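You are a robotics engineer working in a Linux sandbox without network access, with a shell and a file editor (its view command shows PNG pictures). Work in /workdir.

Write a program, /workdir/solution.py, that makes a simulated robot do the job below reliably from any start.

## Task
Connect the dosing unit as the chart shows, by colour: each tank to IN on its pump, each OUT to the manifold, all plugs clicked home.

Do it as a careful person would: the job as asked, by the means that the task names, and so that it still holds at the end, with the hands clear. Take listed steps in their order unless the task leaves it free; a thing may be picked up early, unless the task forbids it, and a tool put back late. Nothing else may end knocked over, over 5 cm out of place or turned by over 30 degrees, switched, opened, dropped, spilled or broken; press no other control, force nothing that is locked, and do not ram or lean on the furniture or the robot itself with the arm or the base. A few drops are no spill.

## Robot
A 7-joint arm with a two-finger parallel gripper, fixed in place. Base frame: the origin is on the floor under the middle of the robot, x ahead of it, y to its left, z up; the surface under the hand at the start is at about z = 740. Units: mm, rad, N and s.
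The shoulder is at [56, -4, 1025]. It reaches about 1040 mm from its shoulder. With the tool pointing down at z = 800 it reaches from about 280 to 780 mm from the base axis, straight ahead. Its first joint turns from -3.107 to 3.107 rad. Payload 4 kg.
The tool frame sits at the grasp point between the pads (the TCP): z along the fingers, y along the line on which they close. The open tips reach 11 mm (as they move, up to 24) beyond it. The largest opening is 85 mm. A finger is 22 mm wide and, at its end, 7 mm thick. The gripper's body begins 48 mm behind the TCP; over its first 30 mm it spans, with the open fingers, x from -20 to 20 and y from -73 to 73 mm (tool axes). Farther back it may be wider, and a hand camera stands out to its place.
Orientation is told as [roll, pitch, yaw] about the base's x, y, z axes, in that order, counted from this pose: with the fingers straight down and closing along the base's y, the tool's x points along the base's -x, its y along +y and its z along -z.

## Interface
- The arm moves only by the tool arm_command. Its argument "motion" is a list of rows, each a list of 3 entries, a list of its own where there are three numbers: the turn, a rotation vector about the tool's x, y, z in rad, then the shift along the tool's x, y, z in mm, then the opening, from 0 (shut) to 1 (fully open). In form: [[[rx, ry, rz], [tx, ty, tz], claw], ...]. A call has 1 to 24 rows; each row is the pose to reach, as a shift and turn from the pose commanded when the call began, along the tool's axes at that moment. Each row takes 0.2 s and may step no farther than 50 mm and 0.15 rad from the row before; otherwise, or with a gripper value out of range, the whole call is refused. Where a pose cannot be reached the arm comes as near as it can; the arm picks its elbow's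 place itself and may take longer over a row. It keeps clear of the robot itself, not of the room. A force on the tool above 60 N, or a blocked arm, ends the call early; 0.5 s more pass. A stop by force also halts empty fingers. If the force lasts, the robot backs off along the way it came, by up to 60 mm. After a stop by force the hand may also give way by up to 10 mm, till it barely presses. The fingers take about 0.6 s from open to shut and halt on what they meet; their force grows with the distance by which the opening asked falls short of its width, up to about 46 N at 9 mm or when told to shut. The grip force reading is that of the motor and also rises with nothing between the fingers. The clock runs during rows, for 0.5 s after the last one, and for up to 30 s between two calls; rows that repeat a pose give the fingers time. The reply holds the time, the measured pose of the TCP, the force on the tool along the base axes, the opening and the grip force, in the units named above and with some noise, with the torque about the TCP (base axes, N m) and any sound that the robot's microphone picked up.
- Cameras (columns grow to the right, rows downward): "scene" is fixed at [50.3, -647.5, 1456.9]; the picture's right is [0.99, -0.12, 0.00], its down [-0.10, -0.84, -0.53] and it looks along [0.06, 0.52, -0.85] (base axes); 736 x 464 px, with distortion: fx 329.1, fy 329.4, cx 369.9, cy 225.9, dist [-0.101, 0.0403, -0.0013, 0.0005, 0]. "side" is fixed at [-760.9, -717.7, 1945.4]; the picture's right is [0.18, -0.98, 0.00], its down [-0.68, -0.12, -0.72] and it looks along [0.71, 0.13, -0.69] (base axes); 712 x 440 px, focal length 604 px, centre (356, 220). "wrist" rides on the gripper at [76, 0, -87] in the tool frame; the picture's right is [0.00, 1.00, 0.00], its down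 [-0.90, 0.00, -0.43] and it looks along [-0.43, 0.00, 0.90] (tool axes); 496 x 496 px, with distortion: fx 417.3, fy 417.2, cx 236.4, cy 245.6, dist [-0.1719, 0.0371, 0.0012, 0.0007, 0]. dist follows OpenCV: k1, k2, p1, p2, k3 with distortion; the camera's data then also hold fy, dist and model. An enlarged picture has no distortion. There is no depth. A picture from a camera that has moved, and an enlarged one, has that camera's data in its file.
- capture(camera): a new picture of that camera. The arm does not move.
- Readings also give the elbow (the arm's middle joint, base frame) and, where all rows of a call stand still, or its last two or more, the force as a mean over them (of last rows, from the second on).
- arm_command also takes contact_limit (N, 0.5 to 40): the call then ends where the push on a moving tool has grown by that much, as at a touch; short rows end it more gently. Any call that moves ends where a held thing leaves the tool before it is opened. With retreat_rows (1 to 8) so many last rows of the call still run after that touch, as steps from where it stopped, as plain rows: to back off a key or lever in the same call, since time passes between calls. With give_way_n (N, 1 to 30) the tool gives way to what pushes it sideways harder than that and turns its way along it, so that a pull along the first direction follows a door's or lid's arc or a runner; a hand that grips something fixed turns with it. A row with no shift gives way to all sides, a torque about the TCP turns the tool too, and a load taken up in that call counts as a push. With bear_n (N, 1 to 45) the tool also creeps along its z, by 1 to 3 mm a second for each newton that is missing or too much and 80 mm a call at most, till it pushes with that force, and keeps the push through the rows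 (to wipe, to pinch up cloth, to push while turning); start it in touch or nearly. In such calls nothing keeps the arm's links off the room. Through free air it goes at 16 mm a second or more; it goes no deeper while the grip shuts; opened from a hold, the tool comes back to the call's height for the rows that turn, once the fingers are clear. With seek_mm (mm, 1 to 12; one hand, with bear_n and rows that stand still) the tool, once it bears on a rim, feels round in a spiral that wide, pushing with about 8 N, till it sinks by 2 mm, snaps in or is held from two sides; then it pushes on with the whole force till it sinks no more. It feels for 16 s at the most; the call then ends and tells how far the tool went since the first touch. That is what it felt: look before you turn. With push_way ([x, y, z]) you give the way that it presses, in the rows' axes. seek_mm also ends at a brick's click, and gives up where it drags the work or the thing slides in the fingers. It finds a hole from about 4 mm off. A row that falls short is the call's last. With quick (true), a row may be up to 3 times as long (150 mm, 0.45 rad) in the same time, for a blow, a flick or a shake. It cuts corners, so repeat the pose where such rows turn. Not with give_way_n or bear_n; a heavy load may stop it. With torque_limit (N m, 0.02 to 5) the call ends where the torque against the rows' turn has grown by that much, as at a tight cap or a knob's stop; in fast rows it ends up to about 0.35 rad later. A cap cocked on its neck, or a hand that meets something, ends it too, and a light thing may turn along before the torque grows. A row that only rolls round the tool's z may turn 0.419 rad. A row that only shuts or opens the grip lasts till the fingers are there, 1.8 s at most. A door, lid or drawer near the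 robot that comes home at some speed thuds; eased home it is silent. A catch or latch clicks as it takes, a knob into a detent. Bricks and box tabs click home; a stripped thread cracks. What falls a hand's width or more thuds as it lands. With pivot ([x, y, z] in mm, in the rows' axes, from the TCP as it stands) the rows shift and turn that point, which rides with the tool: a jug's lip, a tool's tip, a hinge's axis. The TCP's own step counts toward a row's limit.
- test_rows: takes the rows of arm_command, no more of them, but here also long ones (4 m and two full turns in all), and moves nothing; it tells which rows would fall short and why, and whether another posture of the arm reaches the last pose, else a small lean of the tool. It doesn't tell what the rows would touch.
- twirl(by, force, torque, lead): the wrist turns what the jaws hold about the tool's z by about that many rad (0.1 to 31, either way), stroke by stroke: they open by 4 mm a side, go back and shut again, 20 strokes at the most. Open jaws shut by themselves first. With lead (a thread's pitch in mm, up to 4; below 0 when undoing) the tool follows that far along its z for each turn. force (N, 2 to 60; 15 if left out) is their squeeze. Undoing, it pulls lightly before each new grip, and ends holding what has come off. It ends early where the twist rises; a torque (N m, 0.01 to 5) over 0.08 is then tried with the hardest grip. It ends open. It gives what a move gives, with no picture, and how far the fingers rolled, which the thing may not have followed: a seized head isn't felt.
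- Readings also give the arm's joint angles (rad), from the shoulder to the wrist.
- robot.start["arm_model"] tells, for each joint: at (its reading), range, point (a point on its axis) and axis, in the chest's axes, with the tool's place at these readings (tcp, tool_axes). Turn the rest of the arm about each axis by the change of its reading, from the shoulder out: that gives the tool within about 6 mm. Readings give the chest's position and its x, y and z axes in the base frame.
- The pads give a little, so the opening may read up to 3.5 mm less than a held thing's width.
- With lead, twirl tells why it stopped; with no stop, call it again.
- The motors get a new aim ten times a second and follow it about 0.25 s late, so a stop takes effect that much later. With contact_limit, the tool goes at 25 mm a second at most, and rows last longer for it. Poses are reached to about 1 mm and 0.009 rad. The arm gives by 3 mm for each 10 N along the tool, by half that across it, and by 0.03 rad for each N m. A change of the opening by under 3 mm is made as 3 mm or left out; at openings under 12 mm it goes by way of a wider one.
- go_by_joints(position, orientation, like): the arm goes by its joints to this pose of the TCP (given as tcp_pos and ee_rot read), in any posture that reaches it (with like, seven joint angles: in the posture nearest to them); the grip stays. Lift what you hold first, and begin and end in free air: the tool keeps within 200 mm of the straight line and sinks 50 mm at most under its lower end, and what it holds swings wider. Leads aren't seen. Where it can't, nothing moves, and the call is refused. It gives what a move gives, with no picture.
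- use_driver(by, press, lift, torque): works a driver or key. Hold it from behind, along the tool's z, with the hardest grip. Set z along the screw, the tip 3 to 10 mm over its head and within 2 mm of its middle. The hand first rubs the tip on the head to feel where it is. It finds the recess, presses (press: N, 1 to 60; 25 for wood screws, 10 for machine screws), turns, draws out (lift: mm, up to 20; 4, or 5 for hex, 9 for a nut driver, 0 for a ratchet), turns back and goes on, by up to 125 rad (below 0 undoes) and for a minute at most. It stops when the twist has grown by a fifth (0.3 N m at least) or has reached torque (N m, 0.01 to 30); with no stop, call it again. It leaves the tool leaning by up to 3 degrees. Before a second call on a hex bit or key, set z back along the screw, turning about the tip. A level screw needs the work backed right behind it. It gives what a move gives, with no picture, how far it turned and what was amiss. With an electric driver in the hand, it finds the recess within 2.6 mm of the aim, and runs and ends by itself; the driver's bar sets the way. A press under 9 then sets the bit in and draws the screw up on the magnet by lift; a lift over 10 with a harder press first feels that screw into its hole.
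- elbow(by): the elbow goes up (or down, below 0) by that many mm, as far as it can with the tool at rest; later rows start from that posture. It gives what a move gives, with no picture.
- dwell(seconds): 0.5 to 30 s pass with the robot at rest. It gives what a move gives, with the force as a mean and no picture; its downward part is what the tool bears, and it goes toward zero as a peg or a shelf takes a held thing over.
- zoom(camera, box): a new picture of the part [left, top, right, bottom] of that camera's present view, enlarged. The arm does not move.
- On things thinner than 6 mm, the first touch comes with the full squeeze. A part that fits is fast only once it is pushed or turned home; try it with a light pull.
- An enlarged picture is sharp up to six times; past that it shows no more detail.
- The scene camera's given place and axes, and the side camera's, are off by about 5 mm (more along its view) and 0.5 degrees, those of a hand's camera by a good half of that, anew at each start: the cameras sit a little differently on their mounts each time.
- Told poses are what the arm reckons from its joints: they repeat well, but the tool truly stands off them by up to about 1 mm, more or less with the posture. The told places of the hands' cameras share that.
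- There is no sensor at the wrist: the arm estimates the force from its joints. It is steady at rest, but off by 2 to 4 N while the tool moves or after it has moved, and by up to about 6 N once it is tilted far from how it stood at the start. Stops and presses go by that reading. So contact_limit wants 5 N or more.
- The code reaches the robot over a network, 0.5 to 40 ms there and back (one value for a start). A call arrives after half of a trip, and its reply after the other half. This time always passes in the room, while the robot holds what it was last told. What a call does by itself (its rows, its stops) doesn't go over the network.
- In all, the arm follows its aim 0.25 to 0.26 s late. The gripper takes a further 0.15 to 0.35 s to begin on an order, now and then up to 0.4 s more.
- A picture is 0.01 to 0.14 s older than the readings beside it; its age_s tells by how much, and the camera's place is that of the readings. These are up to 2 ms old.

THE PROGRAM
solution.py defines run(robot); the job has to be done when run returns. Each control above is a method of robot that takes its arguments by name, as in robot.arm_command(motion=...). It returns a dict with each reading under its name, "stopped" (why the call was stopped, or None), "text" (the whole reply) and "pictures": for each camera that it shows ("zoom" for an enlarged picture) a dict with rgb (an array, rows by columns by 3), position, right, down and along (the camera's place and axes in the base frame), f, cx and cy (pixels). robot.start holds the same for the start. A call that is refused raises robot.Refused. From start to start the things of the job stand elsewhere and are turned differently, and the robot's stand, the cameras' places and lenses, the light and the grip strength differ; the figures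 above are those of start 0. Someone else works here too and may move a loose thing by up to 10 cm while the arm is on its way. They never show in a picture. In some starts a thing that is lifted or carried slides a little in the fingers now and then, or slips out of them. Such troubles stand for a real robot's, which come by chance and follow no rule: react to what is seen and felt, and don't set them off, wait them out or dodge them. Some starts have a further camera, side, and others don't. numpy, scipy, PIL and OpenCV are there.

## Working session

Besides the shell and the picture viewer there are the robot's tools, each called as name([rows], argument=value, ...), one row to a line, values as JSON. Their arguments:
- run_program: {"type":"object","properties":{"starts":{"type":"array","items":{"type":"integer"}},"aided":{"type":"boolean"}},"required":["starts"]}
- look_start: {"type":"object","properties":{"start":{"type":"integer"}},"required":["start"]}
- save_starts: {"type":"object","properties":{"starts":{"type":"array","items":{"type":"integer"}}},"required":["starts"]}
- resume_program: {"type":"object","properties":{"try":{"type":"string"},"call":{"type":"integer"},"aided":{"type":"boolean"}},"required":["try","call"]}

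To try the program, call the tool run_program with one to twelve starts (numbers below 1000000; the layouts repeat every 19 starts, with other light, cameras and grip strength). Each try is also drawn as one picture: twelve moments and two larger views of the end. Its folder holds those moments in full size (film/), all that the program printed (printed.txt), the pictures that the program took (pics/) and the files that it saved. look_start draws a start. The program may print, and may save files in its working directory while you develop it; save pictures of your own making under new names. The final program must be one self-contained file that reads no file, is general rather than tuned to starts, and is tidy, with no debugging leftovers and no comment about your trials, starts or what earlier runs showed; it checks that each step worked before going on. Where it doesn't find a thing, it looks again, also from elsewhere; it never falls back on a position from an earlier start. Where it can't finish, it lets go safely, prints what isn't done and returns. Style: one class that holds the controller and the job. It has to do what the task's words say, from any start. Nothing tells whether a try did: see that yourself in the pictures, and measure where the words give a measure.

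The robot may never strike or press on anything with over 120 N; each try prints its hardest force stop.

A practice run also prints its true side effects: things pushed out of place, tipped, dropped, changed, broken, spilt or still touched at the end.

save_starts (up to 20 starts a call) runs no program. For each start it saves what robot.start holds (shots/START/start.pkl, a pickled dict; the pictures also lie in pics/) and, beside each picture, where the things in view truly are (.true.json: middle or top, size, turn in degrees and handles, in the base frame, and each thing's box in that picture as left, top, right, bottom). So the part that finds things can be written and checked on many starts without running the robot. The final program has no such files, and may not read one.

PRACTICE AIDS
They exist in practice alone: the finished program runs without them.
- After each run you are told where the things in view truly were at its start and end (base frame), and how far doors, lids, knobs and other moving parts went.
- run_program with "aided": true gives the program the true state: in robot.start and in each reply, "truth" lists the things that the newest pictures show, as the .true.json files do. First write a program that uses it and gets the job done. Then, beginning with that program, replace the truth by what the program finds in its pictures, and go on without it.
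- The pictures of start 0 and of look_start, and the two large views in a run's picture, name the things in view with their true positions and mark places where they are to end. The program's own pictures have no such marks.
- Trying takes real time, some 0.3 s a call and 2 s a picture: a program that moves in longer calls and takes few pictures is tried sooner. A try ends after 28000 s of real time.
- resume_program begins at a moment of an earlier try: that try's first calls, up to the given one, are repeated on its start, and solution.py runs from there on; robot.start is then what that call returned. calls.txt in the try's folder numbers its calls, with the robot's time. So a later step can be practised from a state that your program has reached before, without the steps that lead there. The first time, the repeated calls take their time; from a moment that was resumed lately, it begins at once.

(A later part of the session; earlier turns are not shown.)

```bash
cd /workdir; wc -l src/*.py; cat src/a_head.py
```

```text
   187 src/a_head.py
   384 src/b_arm.py
   276 src/c_unit.py
   336 src/d_see.py
   266 src/e_job.py
   222 src/f_lay.py
   171 src/g_job.py
     4 src/z_run.py
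  1846 total
"""Connects the six hoses of the dosing unit, by colour: tank to IN, OUT to the manifold.

All seeing is done with the wrist camera. Lengths are in mm, angles in rad, points in the base
frame. "Unit coordinates" are (along the row of sockets, out from their face, up from the bench).
"""
import heapq
from contextlib import suppress
from dataclasses import dataclass, replace

import cv2
import numpy as np
from scipy.ndimage import map_coordinates
from scipy.optimize import least_squares
from scipy.spatial.distance import cdist
from scipy.spatial.transform import Rotation

UP = np.array([0.0, 0.0, 1.0])
DOWN_POSE = np.diag([-1.0, 1.0, -1.0])
FULL_OPENING = 85.0
SWIVELS = np.radians(np.arange(-60.0, 61.0, 5.0))
STAND_POLE = np.array([-58.0, 165.0])
# The range of joints 2 to 4 within which the arm is drawn in and high.
RAISED_ARM = ([0.15, -0.5, 0.6], [0.6, 0.5, 1.4])
# How the arm yields: its joints (rad per N mm), the tool along its axes (mm per N) and about them.
JOINT_GIVE, TOOL_GIVE, TWIST_GIVE = 1e-6, (0.2, 0.2, 0.3), 2.5e-5

COLOURS = ("yellow", "blue", "green")
HUES = np.array([53.0, 215.0, 122.0], np.float32)
HUE_WIDTHS = np.array([20.0, 28.0, 40.0], np.float32)
SATURATIONS = np.array([0.82, 0.75, 0.68], np.float32)

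ROLES = ("tank", "IN", "OUT", "manifold")
BENCH_GUESS = 740.0
# How far the bench reaches out from the unit's face, and beyond its last sockets.
BENCH_DEPTH, BENCH_BEYOND = 345.0, 300.0
SOCKET_HEIGHT = 45.0
RING_RADII = (7.2, 12.2)

# A plug is a coloured barrel with a nipple ahead of it and a white collar behind it.
BARREL_RADIUS, BARREL_HALF = 8.0, 14.0
NIPPLE_LENGTH, COLLAR_LENGTH, COLLAR_RADIUS = 14.0, 10.0, 5.4
HOSE_RADIUS, HOSE_LENGTH = 3.0, 402.0
# A hose rests in a U of this width, up to so much wider once laid; held by its middle, it hangs this far.
HOSE_WIDTH, SPLAY, HANGING_LENGTH = 90.0, 1.3, 225.0
TRACE_STEP = 5.0

# A plug is taken with the hand leaning, so that the hand later stays clear of the unit. The
# fingers' lowest corner then lies behind and under the barrel's middle.
LEAN, GRIP_BACK, GRIP_LOW = np.radians(32.0), 11.0, 7.3
FINGER_HALF, FINGER_THICKNESS = 11.0, 7.0
BARREL_OPENING, HOSE_OPENING, RELEASE_OPENING = 23.0, 16.0, 32.0
CARRY_HEIGHT, APPROACH_HEIGHT = 82.0, 75.0
PUSH_FORCES, SEAT_TOLERANCE = (10, 15, 20, 25, 30, 35, 40, 45), 2.8
ROCKING = np.array([0.04, 0.0, 0.02])

# Hoses wait in slanting lanes on the bench: where the first begins, their width and their slant.
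FIRST_LANE, LANE_WIDTH, LANE_SLANT = 50.0, 176.0, 0.5
MOST_STEPS, MOST_FAILURES = 90, 7

# The map of the bench, in unit coordinates: its corner, its size in cells, and a cell's width.
MAP_CORNER, MAP_SHAPE, MAP_CELL = np.array([-300.0, 0.0]), (250, 660), 2.0


class Trouble(Exception):
    """A step did not work out; the job can go on from a fresh look."""


@dataclass(eq=False)
class Socket:
    colour: int
    role: str
    place: np.ndarray
    filled: bool = False
    home: bool = False
    presses: int = 0
    partner: "Socket" = None

    def __str__(self):
        return f"{COLOURS[self.colour]} {self.role}"


@dataclass(eq=False)
class Plug:
    colour: int
    centre: np.ndarray
    axis: np.ndarray
    score: float = 0.0
    hose: np.ndarray = None
    covered: np.ndarray = None
    mate: object = None

    @property
    def yaw(self):
        return np.arctan2(self.axis[1], self.axis[0])

    @property
    def tail(self):
        return self.centre - (BARREL_HALF + COLLAR_LENGTH) * self.axis


@dataclass(eq=False)
class Link:
    """Two sockets to be joined, the side of the unit that they lie toward (-1 or 1), the bounds of
    their hose's lane, and the pose in which its inner plug waits there."""
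    inner: Socket
    outer: Socket
    side: float
    lane: tuple
    berth: Plug
    moves: int = 0
    misses: int = 0

    @property
    def ends_in(self):
        return self.inner.filled + self.outer.filled


@dataclass(eq=False)
class Hold:
    """A place to hold a hose or its plug, so far along the hose behind the plug's collar."""
    point: np.ndarray
    yaw: float
    length: float
    width: float
    drawback: float


@dataclass(eq=False)
class Grip:
    place: np.ndarray
    axes: np.ndarray
    opening: float
    width: float


def unit(v):
    return v / np.maximum(np.linalg.norm(v, axis=-1, keepdims=True), 1e-9)


def wrap(angle):
    return (angle + np.pi) % (2 * np.pi) - np.pi


def heading(yaw, pitch=0.0):
    return np.stack([np.cos(yaw) * np.cos(pitch), np.sin(yaw) * np.cos(pitch),
                     np.sin(pitch) + 0 * yaw], -1)


def turn(axis, angle):
    """Rotation matrices about x, y or z (axis 0, 1 or 2)."""
    angle = np.asarray(angle, float)
    i, j = (axis + 1) % 3, (axis + 2) % 3
    m = np.zeros(angle.shape + (3, 3))
    m[..., axis, axis] = 1
    m[..., i, i] = m[..., j, j] = np.cos(angle)
    m[..., j, i] = np.sin(angle)
    m[..., i, j] = -np.sin(angle)
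    return m


def hand_axes(yaw, lean):
    """Tool axes with the fingers leaning from straight down toward yaw, the camera behind."""
    return turn(2, yaw) @ turn(1, -lean) @ DOWN_POSE


def resting_hose(lengths, side):
    """Points of a hose in its resting shape, so far along it from its first plug, and its heading
    there toward that plug. The plug lies at the origin along x, the other on its right for side 1."""
    radius = HOSE_WIDTH / 2
    leg = (HOSE_LENGTH - np.pi * radius) / 2
    angles = np.clip((lengths - leg) / radius, 0, np.pi)
    back = np.minimum(np.minimum(lengths, HOSE_LENGTH - lengths), leg) + radius * np.sin(angles)
    return (np.column_stack([-back - BARREL_HALF - COLLAR_LENGTH, side * radius * (np.cos(angles) - 1), 0 * back]),
            side * angles)


def bend(points):
    """The angle by which a line of points turns to the left from its start to its end."""
    legs = np.diff(points, axis=0)
    return wrap(np.diff(np.arctan2(legs[:, 1], legs[:, 0]))).sum()


def sample(image, pixels):
    """Values of a one-channel image at (column, row) places; 0 outside it."""
    return map_coordinates(image, [pixels[..., 1], pixels[..., 0]], order=1)
```

```bash
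cd /workdir; cat src/b_arm.py src/c_unit.py
```

```text
class DosingJob:
    """Controller and job."""

    def __init__(self, robot):
        self.robot = robot
        self.state = robot.start
        self.aim = self.pose()
        self.opening = FULL_OPENING
        self.sounds = []
        self.bench = BENCH_GUESS
        self.sockets = []
        self.origin = self.unit_axes = self.inward = self.facing = self.middle = None
        self.camera_error = np.zeros(6)
        self.setbacks = []
        self.doubtful = []
        self.links = []
        self.expected = []
        self.checked = False
        self.random = np.random.default_rng(0)
        self.read_arm_model()
        self.read_camera()

    # ------------------------------------------------------------------ kinematics

    def read_arm_model(self):
        """Brings the arm's joint axes to the base frame, with all joints at zero."""
        model = self.state["arm_model"]
        chest = np.array(self.state["chest axes"]).T
        origin = np.array(self.state["chest position"])
        self.low, self.high = np.array(model["range"]).T
        self.pivots = np.array(model["point"]) @ chest.T + origin
        self.axes = unit(np.array(model["axis"]) @ chest.T)
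        self.home = chest @ model["tcp"] + origin, chest @ np.array(model["tool_axes"]).T
        place, axes, self.pivots, self.axes = self.forward(-np.array(model["at"]))
        self.home = place, axes
        self.shoulder = np.append(self.pivots[0, :2], self.pivots[1, 2])
        self.lengths = np.diff([*self.pivots[1::2, 2], place[2]])

    def forward(self, joints):
        """TCP, tool axes, and a point and the direction of each joint's axis."""
        rotation, shift, points, axes = np.eye(3), np.zeros(3), [], []
        for point, axis, angle in zip(self.pivots, self.axes, joints):
            points.append(rotation @ point + shift)
            axes.append(rotation @ axis)
            step = cv2.Rodrigues(axis * angle)[0]
            shift = shift + rotation @ (point - step @ point)
            rotation = rotation @ step
        return (rotation @ self.home[0] + shift, rotation @ self.home[1],
                np.array(points), np.array(axes))

    def postures(self, place, axes):
        """Joint angles for each elbow swivel and both wrist flips, and what each costs."""
        upper, fore, hand = self.lengths
        reach = place - hand * axes[:, 2] - self.shoulder
        span = np.linalg.norm(reach)
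        ahead = reach / span
        left = unit(np.cross(UP, ahead))
        along = (upper ** 2 - fore ** 2 + span ** 2) / (2 * span)
        out = np.sqrt(max(upper ** 2 - along ** 2, 1.0))
        elbow = along * ahead + out * (np.outer(np.cos(SWIVELS), np.cross(ahead, left))
                                       + np.outer(np.sin(SWIVELS), left))
        q1, q2 = np.arctan2(elbow[:, 1], elbow[:, 0]), np.arccos(unit(elbow)[:, 2])
        frame = turn(2, q1) @ turn(1, q2)
        forearm = np.einsum("nji,nj->ni", frame, unit(reach - elbow))
        q3 = -np.arctan2(forearm[:, 1], forearm[:, 0])
        q4 = np.arccos(np.clip(forearm[:, 2], -1, 1))
        frame = frame @ turn(2, -q3) @ turn(1, q4)
        wrist = frame.transpose(0, 2, 1) @ axes @ self.home[1].T
        q5 = -np.arctan2(wrist[:, 1, 2], wrist[:, 0, 2])
        q6 = np.arccos(np.clip(wrist[:, 2, 2], -1, 1))
        q7 = -np.arctan2(wrist[:, 2, 1], -wrist[:, 2, 0])
        joints = wrap(np.vstack([np.stack([q1, q2, q3, q4, q5, q6, q7], 1),
                                 np.stack([q1, q2, q3, q4, q5 + np.pi, -q6, q7 + np.pi], 1)]))
        margin = np.minimum(joints - self.low, self.high - joints) * [1, 1, 1, 4, 1, 1, 1]
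        kink = np.abs(joints[:, 5])
        elbow = np.tile(elbow + self.shoulder, (2, 1))
        pole = np.linalg.norm(elbow[:, :2] - STAND_POLE, axis=1)
        cost = (1.5 * np.tile(SWIVELS, 2) ** 2 + 8 * (np.maximum(0, 0.5 - margin) ** 2).sum(1)
                + 8 * np.maximum(0, 0.6 - kink) ** 2 + 6 * np.maximum(0, 0.35 - joints[:, 1]) ** 2
                + (np.maximum(0, 220 - pole) / 60) ** 2)
        cost[(margin.min(1) < 0.14) | (kink < 0.2) | (joints[:, 1] < 0.1) | (pole < 150)
             | (elbow[:, 2] < self.bench + 380) | (span > upper + fore - 12)] = np.inf
        return joints, cost

    @staticmethod
    def between(start, end):
        """Poses at small steps on the straight way from start to end, without the first."""
        twist = Rotation.from_matrix(start[1].T @ end[1]).as_rotvec()
        shift = end[0] - start[0]
        count = int(max(np.linalg.norm(shift) / 50, np.linalg.norm(twist) / 0.25)) + 1
        return [(start[0] + part * shift, start[1] @ cv2.Rodrigues(part * twist)[0])
                for part in np.arange(1, count + 1) / count]

    def plan(self, poses, first=None, pull=0.0):
        """Smoothly joined postures through the poses, as (cost, joints at each pose, whole way).

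        With first, the way begins in that posture; with pull, near the present one. None if no
        such way exists.
        """
        way, marks = [poses[0]], [0]
        for start, end in zip(poses, poses[1:]):
            way += self.between(start, end)
            marks.append(len(way) - 1)
        if first is None:
            joints, total = self.postures(*way[0])
            total = total + pull * np.abs(joints - self.joints()).sum(1)
        else:
            joints, total = np.array([first]), np.zeros(1)
        layers, links = [joints], []
        for pose in way[1:]:
            joints, cost = self.postures(*pose)
            step = np.abs(joints[:, None] - layers[-1][None])
            options = total + np.where(step.max(2) < 0.8, (step ** 2).sum(2), np.inf)
            links.append(options.argmin(1))
            total = options.min(1) + cost * 3 / len(way)
            layers.append(joints)
            if not np.isfinite(total).any():
                return None
        if not np.isfinite(total).any():
            return None
        picks = [total.argmin()]
        for link in reversed(links):
            picks.append(link[picks[-1]])
        chain = [layer[pick] for layer, pick in zip(layers, reversed(picks))]
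        return total.min(), [chain[mark] for mark in marks], list(zip(way, chain))

    def solve(self, place, axes, joints):
        """Polishes nearly right joint angles so that they give the pose exactly."""
        for _ in range(4):
            at, facing, points, spins = self.forward(joints)
            error = np.append((place - at) / 300, Rotation.from_matrix(axes @ facing.T).as_rotvec())
            jacobian = np.vstack([np.cross(spins, at - points).T / 300, spins.T])
            joints = joints + jacobian.T @ np.linalg.solve(
                jacobian @ jacobian.T + 1e-4 * np.eye(6), error)
        return joints

    def stretched(self, place, axes):
        """The pose, with the fingers leaning away from the shoulder as far as the arm's reach demands."""
        hinge = unit(np.cross(place - self.shoulder, UP))
        for lean in np.arange(0.0, 1.1, 0.05):
            leaning = cv2.Rodrigues(lean * hinge)[0] @ axes
            if np.linalg.norm(place - self.lengths[2] * leaning[:, 2] - self.shoulder) < self.lengths[:2].sum() - 35:
                break
        return place, leaning

    def loaded(self, pose, point, force):
        """The pose to command so that the yielding arm stands at the given one while it exerts a
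        force at a point of the tool frame."""
        place, axes = pose
        at, _, points, spins = self.forward(self.joints())
        jacobian = np.vstack([np.cross(spins, at - points).T, spins.T])
        give = JOINT_GIVE * jacobian @ jacobian.T
        give[:3, :3] += axes @ np.diag(TOOL_GIVE) @ axes.T
        give[3:, 3:] += TWIST_GIVE * np.eye(3)
        offset = give @ np.append(force, np.cross(axes @ point, force))
        return place + offset[:3], cv2.Rodrigues(offset[3:])[0] @ axes

    # ------------------------------------------------------------------ obstacles

    @staticmethod
    def tip_length(opening):
        """How far the finger tips reach beyond the TCP."""
        return 24.0 - 57.0 + np.sqrt(57.0 ** 2 - (opening / 2 - 6.0) ** 2)

    def hand_points(self, opening):
        """Points on the surface of the hand and wrist, in the tool frame."""
        tip, gap = self.tip_length(opening), opening / 2
        sections = [(tip, 11, gap, gap + 7), (tip - 12, 11, gap, gap + 8),
                    (tip - 24, 11, gap, gap + 14), (tip - 36, 12, gap, gap + 20),
                    (tip - 46, 17, gap, gap + 26), (tip - 58, 19, 0, gap / 2 + 48),
                    (-48, 20, 0, gap / 4 + 63), (-62, 20, 0, gap / 4 + 63),
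                    (-78, 20, 0, gap / 4 + 63)]
        points = [(x * wide, side * y, z) for z, wide, inner, outer in sections
                  for x in (-1, 0, 1) for side in (-1, 1) for y in np.linspace(inner, outer, 3)]
        points += [(radius * np.cos(a), radius * np.sin(a), z)
                   for z, radius in ((-80, 38), (-105, 39), (-135, 40), (-170, 45), (-220, 45),
                                     (-270, 47), (-320, 50))
                   for a in np.arange(12) * np.pi / 6]
        for xs, wide, zs in (((-54, -38), 20, (-88, -110, -135)), ((62, 102), 17, (-75, -115)),
                             ((50, 86), 47, (-140, -190))):
            points += [(x, y, z) for x in xs for y in (-wide, 0, wide) for z in zs]
        return np.array(points, float)

    def to_unit(self, points):
        return (points - np.append(self.origin, self.bench)) @ self.unit_axes

    def from_unit(self, along, out, height):
        return np.append(self.origin, self.bench) + self.unit_axes @ [along, out, height]

    def obstacles(self):
        """The unit, the things behind it and the seated plugs, as boxes in unit coordinates."""
        at = {role: sorted(self.to_unit(s.place)[0] for s in self.sockets if s.role == role)
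              for role in ROLES}
        tanks, manifold = at["tank"], at["manifold"]
        boxes = [(tanks[0] - 60, manifold[-1] + 40, 0, 0, 135),
                 (tanks[0] - 60, at["OUT"][-1] + 35, 0, 0, 220),
                 (tanks[0] - 60, tanks[-1] + 55, 9, 0, 26),
                 (tanks[0] - 60, tanks[-1] + 55, 4, 125, 155),
                 (tanks[0] - 400, tanks[0], -40, 0, 160),
                 (at["OUT"][-1], manifold[-1] + 500, -30, 0, 200),
                 (at["IN"][-1], manifold[-1] + 500, -80, 0, 400)]
        for pair in zip(at["IN"], at["OUT"]):
            middle = np.mean(pair)
            boxes += [(middle - 36, middle + 36, 18, 80, 151), (middle - 28, middle + 28, 22, 92, 138)]
        for socket in self.sockets:
            if socket.filled:
                along = self.to_unit(socket.place)[0]
                boxes.append((along - 8, along + 8, 40, SOCKET_HEIGHT - 8, SOCKET_HEIGHT + 8))
        boxes = np.array(boxes, float)
        back = np.where(boxes[:, 3] == SOCKET_HEIGHT - 8, 0.0, -600.0)
        return np.stack([boxes[:, 0], back, boxes[:, 3]], 1), boxes[:, [1, 2, 4]]

    def clearance(self, points, boxes=None):
        """How far the nearest of the points (last but one axis) stays from any obstacle."""
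        if not self.sockets:
            return (points[..., 2] - self.bench - 230).min(-1)
        low, high = boxes or self.obstacles()
        local = self.to_unit(points)[..., None, :]
        return np.maximum(low - local, local - high).max(-1).min((-1, -2))

    def hand_fits(self, place, axes, opening):
        return self.clearance(self.hand_points(opening) @ axes.T + place) > 4

    def swing_is_clear(self, start, end, floor):
        """Whether the hand stays clear, and over the floor height, on a straight joint move."""
        shape = self.hand_points(self.opening)
        frames = [self.forward(start + part * (end - start))
                  for part in np.linspace(0, 1, int(np.abs(end - start).max() / 0.06) + 3)]
        hands = np.array([shape @ axes.T + place for place, axes, _, _ in frames])
        gaps, lows = self.clearance(hands), hands[..., 2].min(1)
        pole = min(np.linalg.norm(points[3, :2] - STAND_POLE) for _, _, points, _ in frames)
        return (gaps.min() > min(25.0, gaps[0] - 2, gaps[-1] - 2) and pole > 120
                and lows.min() > min(floor, lows[0] - 3, lows[-1] - 3))

    # ------------------------------------------------------------------ moving

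    def pose(self):
        return (np.array(self.state["tcp_pos"], float),
                Rotation.from_euler("xyz", self.state["ee_rot"]).as_matrix() @ DOWN_POSE)

    def joints(self):
        return np.array(self.state["joint angles"], float)

    def take(self, reply, aim):
        """Keeps a reply, the sounds in it, and the pose that is commanded after it."""
        self.state = reply
        if reply.get("heard"):
            self.sounds.append(str(reply["heard"]))
        reached = self.pose()
        settled = aim and not reply["stopped"] and np.linalg.norm(reached[0] - aim[0]) < 3
        self.aim = aim if settled else reached
        return reply

    def swing(self, place, axes, joints):
        """One move by the joints into the given posture. If that is refused, a long move is made
        in parts and a short one by rows."""
        angles = Rotation.from_matrix(axes @ DOWN_POSE).as_euler("xyz")
        try:
            reply = self.robot.go_by_joints(position=place.tolist(), orientation=angles.tolist(),
                                            like=joints.tolist())
        except self.robot.Refused:
            here = self.joints()
            move = self.swing if np.abs(joints - here).max() > 1.0 else lambda p, r, _: self.slide(p, r)
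            for via in (here + (joints - here) / 3, here + (joints - here) * 2 / 3):
                move(*self.forward(via)[:2], via)
            move(place, axes, joints)
            reply = self.state
        if self.take(reply, (place, axes))["stopped"] or np.linalg.norm(self.pose()[0] - place) > 15:
            self.shed()
            raise Trouble(f"a move fell short: {reply['stopped']}")

    def follow(self, way, slack):
        """Goes along a planned way in as few joint moves as keep the TCP within slack of it."""
        places = np.array([pose[0] for pose, _ in way])
        starts, legs = places[:-1], np.diff(places, axis=0)
        done = 0
        while done < len(way) - 1:
            here = self.joints()
            for goal in range(len(way) - 1, done, -1):
                pose, joints = way[goal]
                joints = self.solve(*pose, joints)
                track = np.array([self.forward(here + part * (joints - here))[0]
                                  for part in np.linspace(0.1, 0.9, 7)])[:, None] - starts
                share = np.clip((track * legs).sum(2) / ((legs ** 2).sum(1) + 1e-6), 0, 1)
                stray = np.linalg.norm(track - share[..., None] * legs, axis=2).min(1).max()
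                if stray < slack and self.swing_is_clear(here, joints, self.bench + 70):
                    break
            self.swing(*pose, joints)
< truncated lines 289-391 >
...e["position"] - place)
        self.camera_axes = {name: axes.T @ picture[name] for name in ("right", "down", "along")}
        self.lens = {name: picture[name] for name in ("f", "fy", "cx", "cy", "dist") if name in picture}
        self.picture_size = np.array(picture["rgb"].shape[1::-1])
        pixels = picture["rgb"].reshape(-1, 3).astype(np.float32)
        pale = pixels[(pixels.min(1) > 0.72 * pixels.max(1)) & (pixels.max(1) > 130)]
        white = np.median(pale, axis=0) if len(pale) > 2000 else np.ones(3, np.float32)
        self.white_gain = white.mean() / white / 255

    def look(self, box=None):
        """A wrist picture, or an enlarged part, with a map of how strong each hose colour is."""
        if box is None:
            picture = dict(self.robot.capture(camera="wrist")["pictures"]["wrist"])
        else:
            picture = dict(self.robot.zoom(camera="wrist", box=box)["pictures"]["zoom"])
        return self.develop(picture)

    def develop(self, picture):
        balanced = (picture["rgb"] * self.white_gain).astype(np.float32)
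        hue, saturation, value = cv2.split(cv2.cvtColor(balanced, cv2.COLOR_RGB2HSV))
        off = np.abs((hue - HUES[:, None, None] + 180) % 360 - 180)
        picture["tint"] = (np.clip((HUE_WIDTHS[:, None, None] - off) / 6, 0, 1)
                           * np.clip((saturation - 0.15) / (SATURATIONS[:, None, None] - 0.15), 0, 1)
                           * np.clip((value - 0.08) / 0.07, 0, 1)).astype(np.float32)
        picture["any"] = picture["tint"].max(0)
        return picture

    def camera(self, picture, error=None):
        """Place and axes (right, down, along) of a picture's camera, with its error undone."""
        error = self.camera_error if error is None else error
        axes = np.column_stack([picture["right"], picture["down"], picture["along"]])
        return picture["position"] + axes @ error[:3], axes @ cv2.Rodrigues(error[3:])[0]

    def project(self, picture, points, error=None):
        """Pixels of base frame points."""
        place, axes = self.camera(picture, error)
        local = (points - place) @ axes
        depth = np.maximum(local[..., 2], 1.0)
        x, y = np.clip(local[..., 0] / depth, -2, 2), np.clip(local[..., 1] / depth, -2, 2)
        k1, k2, p1, p2, k3 = picture.get("dist", np.zeros(5))
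        r2 = x * x + y * y
        gain = 1 + r2 * (k1 + r2 * (k2 + r2 * k3))
        x, y = (x * gain + 2 * p1 * x * y + p2 * (r2 + 2 * x * x),
                y * gain + p1 * (r2 + 2 * y * y) + 2 * p2 * x * y)
        return np.stack([picture["cx"] + picture["f"] * x,
                         picture["cy"] + picture.get("fy", picture["f"]) * y], -1)

    def unproject(self, picture, pixel, height):
        """The point at a height that a pixel shows."""
        matrix = np.array([[picture["f"], 0, picture["cx"]],
                           [0, picture.get("fy", picture["f"]), picture["cy"]], [0, 0, 1]])
        flat = cv2.undistortPoints(np.array([[pixel]], float), matrix,
                                   np.array(picture.get("dist", np.zeros(5)), float))[0, 0]
        place, axes = self.camera(picture)
        ray = axes @ np.append(flat, 1.0)
        return place + ray * (height - place[2]) / min(ray[2], -1e-3)

    def look_at(self, target, views):
        """Goes to the best view of a point that can be reached safely, and takes a picture.

        A view is (drawback, yaw, slope of the line of sight from straight down, its length, how
        far the point lies above the picture's middle as an angle).
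        """
        shape = self.hand_points(FULL_OPENING)
        gaze = np.arctan2(-self.camera_axes["along"][0], self.camera_axes["along"][2])
        options = []
        for drawback, yaw, slope, distance, high in views:
            axes = hand_axes(yaw, slope + high - gaze)
            place = target - distance * heading(yaw, slope - np.pi / 2) - axes @ self.mount
            joints, cost = self.postures(place, axes)
            cost = drawback + 0.5 * cost + 0.25 * np.abs(joints - self.joints()).sum(1)
            points = shape @ axes.T + place
            if (np.isfinite(cost).any() and points[:, 2].min() > self.bench + 80
                    and self.clearance(points) > 30):
                options.append((cost.min(), place, axes, joints[cost.argmin()]))
        trouble = Trouble("found no place to look from")
        for _, place, axes, joints in sorted(options, key=lambda option: option[0])[:3]:
            try:
                self.travel(place, axes, joints)
            except Trouble as failure:
                trouble = failure
                continue
            self.set_opening(FULL_OPENING)
            return self.look()
        raise trouble

    # ------------------------------------------------------------------ finding the sockets

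    def find_rings(self, picture):
        """Rough places of the coloured socket rings in a picture, as (colour, point)."""
        rings = []
        for colour, tint in enumerate(picture["tint"]):
            for level in (0.5, 0.35, 0.65, 0.2, 0.1):
                contours, nesting = cv2.findContours((tint > level).astype(np.uint8),
                                                     cv2.RETR_CCOMP, cv2.CHAIN_APPROX_NONE)
                for hole, links in zip(contours, nesting[0] if contours else ()):
                    rim = contours[links[3]]
                    if links[3] < 0 or len(hole) < 8 or len(rim) < 20:
                        continue
                    pixel, sizes, _ = cv2.fitEllipse(rim)
                    point = self.unproject(picture, pixel, self.bench + SOCKET_HEIGHT)
                    size = max(sizes) * ((point - picture["position"]) @ picture["along"]) / picture["f"]
                    if (0.12 < cv2.contourArea(hole) / cv2.contourArea(rim) < 0.7
                            and 17 < size < 33
                            and np.linalg.norm(hole.mean((0, 1)) - pixel) < 0.12 * max(sizes)
                            and not any(c == colour and np.linalg.norm(p - point) < 10
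                                        for c, p in rings)):
                        rings.append((colour, point))
        return rings

    @staticmethod
    def row_of(rings):
        """The longest straight row among the sighted rings: its rings, middle and direction."""
        points = np.array([point[:2] for _, point in rings]).reshape(-1, 2)
        best = np.zeros(len(points), bool)
        for i, start in enumerate(points):
            for end in points[:i]:
                if np.linalg.norm(end - start) > 40:
                    near = np.abs((points - start) @ (unit(end - start)[::-1] * [1, -1])) < 14
                    best = near if near.sum() > best.sum() else best
        if best.sum() < 3:
            return [], None, None
        middle = points[best].mean(0)
        direction = np.linalg.svd(points[best] - middle)[2][0]
        direction *= np.sign(direction @ [middle[1], -middle[0]])
        row = []
        for colour, point in sorted((ring for ring, near in zip(rings, best) if near),
                                    key=lambda ring: ring[1][:2] @ direction):
            if row and row[-1][0] == colour and np.linalg.norm(row[-1][1][-1] - point) < 20:
                row[-1][1].append(point)
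            else:
                row.append((colour, [point]))
        return [(colour, np.mean(seen, axis=0)) for colour, seen in row], middle, np.append(direction, 0.0)

    def find_sockets(self):
        """Looks around until the row of twelve sockets is seen, and names them. Gives the pictures."""
        self.sockets, self.bench, self.camera_error = [], BENCH_GUESS, np.zeros(6)
        rings, pictures = [], []
        place = self.pose()[0]
        focus = np.arctan2(place[1], place[0])
        for radius, slope, distance in ((600, 0.6, 430), (640, 0.75, 450), (540, 0.55, 400)):
            bearings = list(np.radians(np.arange(-120, 121, 24) + self.random.uniform(-12, 12)))
            while bearings:
                bearing = min(bearings, key=lambda b: abs(b - focus))
                bearings.remove(bearing)
                target = radius * heading(bearing) + (self.bench + SOCKET_HEIGHT) * UP
                try:
                    picture = self.look_at(target, [(abs(side), bearing + side, slope, distance, 0.05)
                                                    for side in (0, -0.3, 0.3)])
                except Trouble:
                    continue
                pictures.append(picture)
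                rings += self.find_rings(picture)
                row, middle, along = self.row_of(rings)
                row = [(colour, point) for colour, point in row
                       if any(self.ring_pixel(seen, colour, point, along) is not None for seen in pictures)]
                if all(sum(c == colour for c, _ in row) == len(ROLES) for colour in range(3)):
                    self.name_sockets(row, along[:2])
                    return pictures
                if row:
                    focus = np.arctan2(middle[1], middle[0])
                    if abs(bearing - focus) > 1.1:
                        break
        raise Trouble("the twelve sockets were not found")

    def name_sockets(self, row, direction):
        """Each colour's rings run tank, IN, OUT, manifold; the tanks stand farther apart."""
        gaps = [np.linalg.norm(row[a][1] - row[b][1]) for a, b in ((0, 2), (-1, -3))]
        roles = ROLES if gaps[0] > gaps[1] else ROLES[::-1]
        for colour in range(3):
            places = [point for c, point in row if c == colour]
            four = [Socket(colour, role, place) for role, place in zip(roles, places)]
            for i, socket in enumerate(four):
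                socket.partner = four[i ^ 1]
            self.sockets += four
        self.set_unit_frame(direction)

    def set_unit_frame(self, direction):
        places = np.array([socket.place for socket in self.sockets])
        middle = places.mean(0)
        along = np.linalg.svd(places[:, :2] - middle[:2])[2][0]
        along = np.append(along * np.sign(along @ direction), 0.0)
        self.unit_axes = np.column_stack([along, np.cross(along, UP), UP])
        self.origin = (middle + along * ((places - middle) @ along).min())[:2]
        self.bench = middle[2] - SOCKET_HEIGHT
        self.inward = -self.unit_axes[:, 1]
        self.facing = np.arctan2(self.inward[1], self.inward[0])
        self.middle = self.to_unit(places)[:, 0].max() / 2

    def ring_pixel(self, picture, colour, centre, along):
        """The exact pixel of the middle of a socket in a row along that way, or None where no whole
        ring is seen there."""
        angles = np.arange(32) * np.pi / 16
        spokes = np.outer(np.cos(angles), along) + np.outer(np.sin(angles), UP)
        inner, outer = RING_RADII

        def strength(centres, radius):
            return sample(picture["tint"][colour], self.project(picture, centres[..., None, :] + radius * spokes))

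        steps = np.arange(-9.0, 9.1, 1.0)
        grid = centre + (steps[:, None, None] * along + 1.5 * steps[:, None] * UP).reshape(-1, 3)
        match = (2 * strength(grid, (inner + outer) / 2) - strength(grid, inner - 2.5)
                 - strength(grid, outer + 2.5)).mean(1)
        centre = grid[match.argmax()]
        band = strength(centre, (inner + outer) / 2)
        if match.max() < 0.6 or band.min() < 0.5 * np.median(band):
            return None
        radii = np.arange(inner - 2.5, outer + 2.6, 0.25)
        for _ in range(3):
            profile = np.array([strength(centre, radius) for radius in radii])
            if profile.max(0).min() < 0.3:
                return None
            profile = np.clip(profile / profile.max(0) - 0.3, 0, 0.4)
            middle = radii @ profile / profile.sum(0)
            centre = centre + 2 * (middle @ spokes) / len(spokes)
        return self.project(picture, centre)

    def calibrate(self, pictures):
        """Views the sockets from several sides; solves their places and the camera's error."""
        length = 2 * self.middle
        stations = [(0.08, 0.7, 0.75), (0.3, 0.7, 1.0), (0.55, 0.7, 0.75),
                    (0.45, -0.7, 0.75), (0.7, -0.7, 1.0), (0.92, -0.7, 0.75)]
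        if self.to_unit(self.pose()[0])[0] > length / 2:
            stations.reverse()
        for share, side, slope in stations:
            views = [(2 * (1 - part) + abs(steep - slope) + distance / 200,
                      self.facing + part * side, steep, distance, high)
                     for part in (1, 0.6, 0.2) for steep in (0.6, 0.75, 1.0)
                     for distance in (210, 260) for high in (0.05, 0.3)]
            try:
                pictures.append(self.look_at(self.from_unit(share * length, 0, SOCKET_HEIGHT), views))
            except Trouble:
                continue
        self.adjust(pictures)

    def adjust(self, pictures):
        """Fits the sockets and the camera to the pictures. Two of them at least must bear out each socket."""
        for _ in range(2):
            seen = []
            for picture in pictures:
                pixels = {i: self.ring_pixel(picture, s.colour, s.place, self.unit_axes[:, 0])
                          for i, s in enumerate(self.sockets)}
                pixels = {i: pixel for i, pixel in pixels.items() if pixel is not None}
                if pixels:
                    seen.append((picture, list(pixels), np.array(list(pixels.values()))))
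            guess = np.array([socket.place for socket in self.sockets])
            spread = np.array([2.0, 2.0, 3.0, 0.005, 0.005, 0.005])

            def misfit(values):
                error, places = values[:6] * spread, guess + values[6:42].reshape(-1, 3)
                slips = values[42:].reshape(-1, 3)
                local = self.to_unit(places)
                trend = np.polyval(np.polyfit(local[:, 0], local[:, 1], 1), local[:, 0])
                return np.concatenate(
                    [values[:6], values[6:42] / 30, slips.ravel() / 0.4,
                     (local[:, 2] - local[:, 2].mean()) / 0.5, (local[:, 1] - trend) / 0.7]
                    + [(self.project(picture, places[which] + slip, error) - pixels).ravel() / 0.3
                       for (picture, which, pixels), slip in zip(seen, slips)])

            fit = least_squares(misfit, np.zeros(42 + 3 * len(seen)), loss="soft_l1", f_scale=2.0,
                                max_nfev=12)
            self.camera_error = fit.x[:6] * spread
            for socket, place in zip(self.sockets, guess + fit.x[6:42].reshape(-1, 3)):
                socket.place = place
            self.set_unit_frame(self.unit_axes[:2, 0])
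        agreeing = [i for picture, which, pixels in seen for i, pixel in zip(which, pixels)
                    if np.linalg.norm(self.project(picture, self.sockets[i].place) - pixel) < 3]
        if min(agreeing.count(i) for i in range(len(self.sockets))) < 2:
            raise Trouble("a socket was not seen from two sides")
```

```bash
cd /workdir; sed -n 285,390p src/b_arm.py; sed -n 1,10p src/c_unit.py
```

```text
                stray = np.linalg.norm(track - share[..., None] * legs, axis=2).min(1).max()
                if stray < slack and self.swing_is_clear(here, joints, self.bench + 70):
                    break
            self.swing(*pose, joints)
            done = goal

    def travel(self, place, axes, joints=None):
        """Takes the empty hand through free air to a pose, by way of high poses if need be."""
        if joints is None:
            options, cost = self.postures(place, axes)
            if not np.isfinite(cost).any():
                raise Trouble("a pose is out of reach")
            joints = options[np.argmin(cost + 0.4 * np.abs(options - self.joints()).sum(1))]
        goal = self.solve(place, axes, joints)
        floor = self.bench + 80
        if self.swing_is_clear(self.joints(), goal, floor):
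            return self.swing(place, axes, goal)
        direct = self.plan([(place, axes), self.pose()], first=joints)
        if direct and np.abs(direct[1][-1] - self.joints()).max() < 0.8:
            shape = self.hand_points(self.opening)
            gaps = self.clearance(np.array([shape @ r.T + p for (p, r), _ in direct[2]]))
            if gaps.min() > min(25.0, gaps[0] - 2, gaps[-1] - 2):
                return self.follow(direct[2][::-1], 15.0)
        ends = (self.pose(), self.joints()), ((place, axes), joints)
        climbs = [[self.climb(*end, height) or [end] for end in ends] for height in (200, 280, 360)]
        for shares in [()] + [(0.5,)] * 6 + [(0.0, 1.0), (0.25, 0.75)] * 6:
            for rise, fall in climbs:
                first, last = rise[-1][1], self.solve(*fall[-1][0], fall[-1][1])
                vias = [first + share * (last - first) for share in shares]
                for via in vias:
                    via[1:4] = self.random.uniform(*RAISED_ARM)
                chain = [first, *vias, last]
                if all(self.swing_is_clear(a, b, floor + 40) for a, b in zip(chain, chain[1:])):
                    self.follow(rise, 20.0)
                    for via in vias:
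                        self.swing(*self.forward(via)[:2], via)
                    self.swing(*fall[-1][0], last)
                    return self.follow(fall[::-1], 20.0)
        raise Trouble("found no free way for the arm")

    def climb(self, pose, joints, height):
        """A planned way from a posture up to a height over the bench, away from the unit."""
        place, axes = pose
        top = np.append(place[:2], max(place[2], self.bench + height))
        if self.sockets:
            top = top + self.unit_axes[:, 1] * max(0.0, 90 - self.to_unit(top)[1])
        upright = hand_axes(np.arctan2(-axes[0, 1], axes[1, 1]), 0.0)
        for facing in (axes, upright):
            found = self.plan([pose, (top, facing)], first=joints)
            if found:
                return found[2]
        return None

    def slide(self, place, axes=None, step=30.0, **options):
        """A short straight move of the TCP."""
        start, facing = self.aim
        axes = facing if axes is None else axes
        shift = facing.T @ (place - start)
        twist = Rotation.from_matrix(facing.T @ axes).as_rotvec()
        count = min(24, int(max(np.linalg.norm(shift) / step, np.linalg.norm(twist) / 0.1)) + 1)
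        rows = [[(twist * part).tolist(), (shift * part).tolist(), self.opening / FULL_OPENING]
                for part in np.arange(1, count + 1) / count]
        return self.take(self.robot.arm_command(motion=rows, **options), (place, axes))

    def pull(self, place, axes):
        """A slow straight move with something held, which ends if that is caught."""
        if self.slide(place, axes, step=15, contact_limit=16)["stopped"]:
            raise Trouble(f"a hose is caught or lost: {self.state['stopped']}")

    def drive(self, poses):
        """Commands the poses, one a row, however far the hand falls short of them."""
        start, facing = self.aim
        rows = [[Rotation.from_matrix(facing.T @ axes).as_rotvec().tolist(), (facing.T @ (place - start)).tolist(),
                 self.opening / FULL_OPENING] for place, axes in poses]
        if self.take(self.robot.arm_command(motion=rows), None)["stopped"]:
            raise Trouble(f"a push stopped: {self.state['stopped']}")
        self.aim = poses[-1]

    def set_opening(self, opening):
        """Opens or shuts the fingers and gives the width that they reach."""
        self.opening = float(opening)
        return self.slide(self.aim[0])["grip_width"]

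    def shed(self):
        """Lets a hose slip off that may be caught on the empty fingers: as far as there is room, the hand
        gives way to its pull and opens wide."""
        if not self.opening:
            return
        for _ in range(3):
            pull = np.array(self.state["force"])
            slack = self.aim[0] + 25 * unit(pull)
            slack[2] = max(slack[2], min(self.aim[0][2], self.bench + 85))
            if np.linalg.norm(pull) > 8 and self.hand_fits(slack, self.aim[1], self.opening):
                self.slide(slack, step=10)
        if self.hand_fits(*self.aim, FULL_OPENING):
            self.set_opening(FULL_OPENING)

    def settle(self, seconds=0.5):
        self.take(self.robot.dwell(seconds=seconds), self.aim)

    # ------------------------------------------------------------------ pictures

    def read_camera(self):
        """Takes the camera's mounting and its white balance from the first picture."""
        picture = self.state["pictures"]["wrist"]
        place, axes = self.pose()
        self.mount = axes.T @ (picture["position"] - place)
        self.camera_axes = {name: axes.T @ picture[name] for name in ("right", "down", "along")}
        self.lens = {name: picture[name] for name in ("f", "fy", "cx", "cy", "dist") if name in picture}
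        self.picture_size = np.array(picture["rgb"].shape[1::-1])
```

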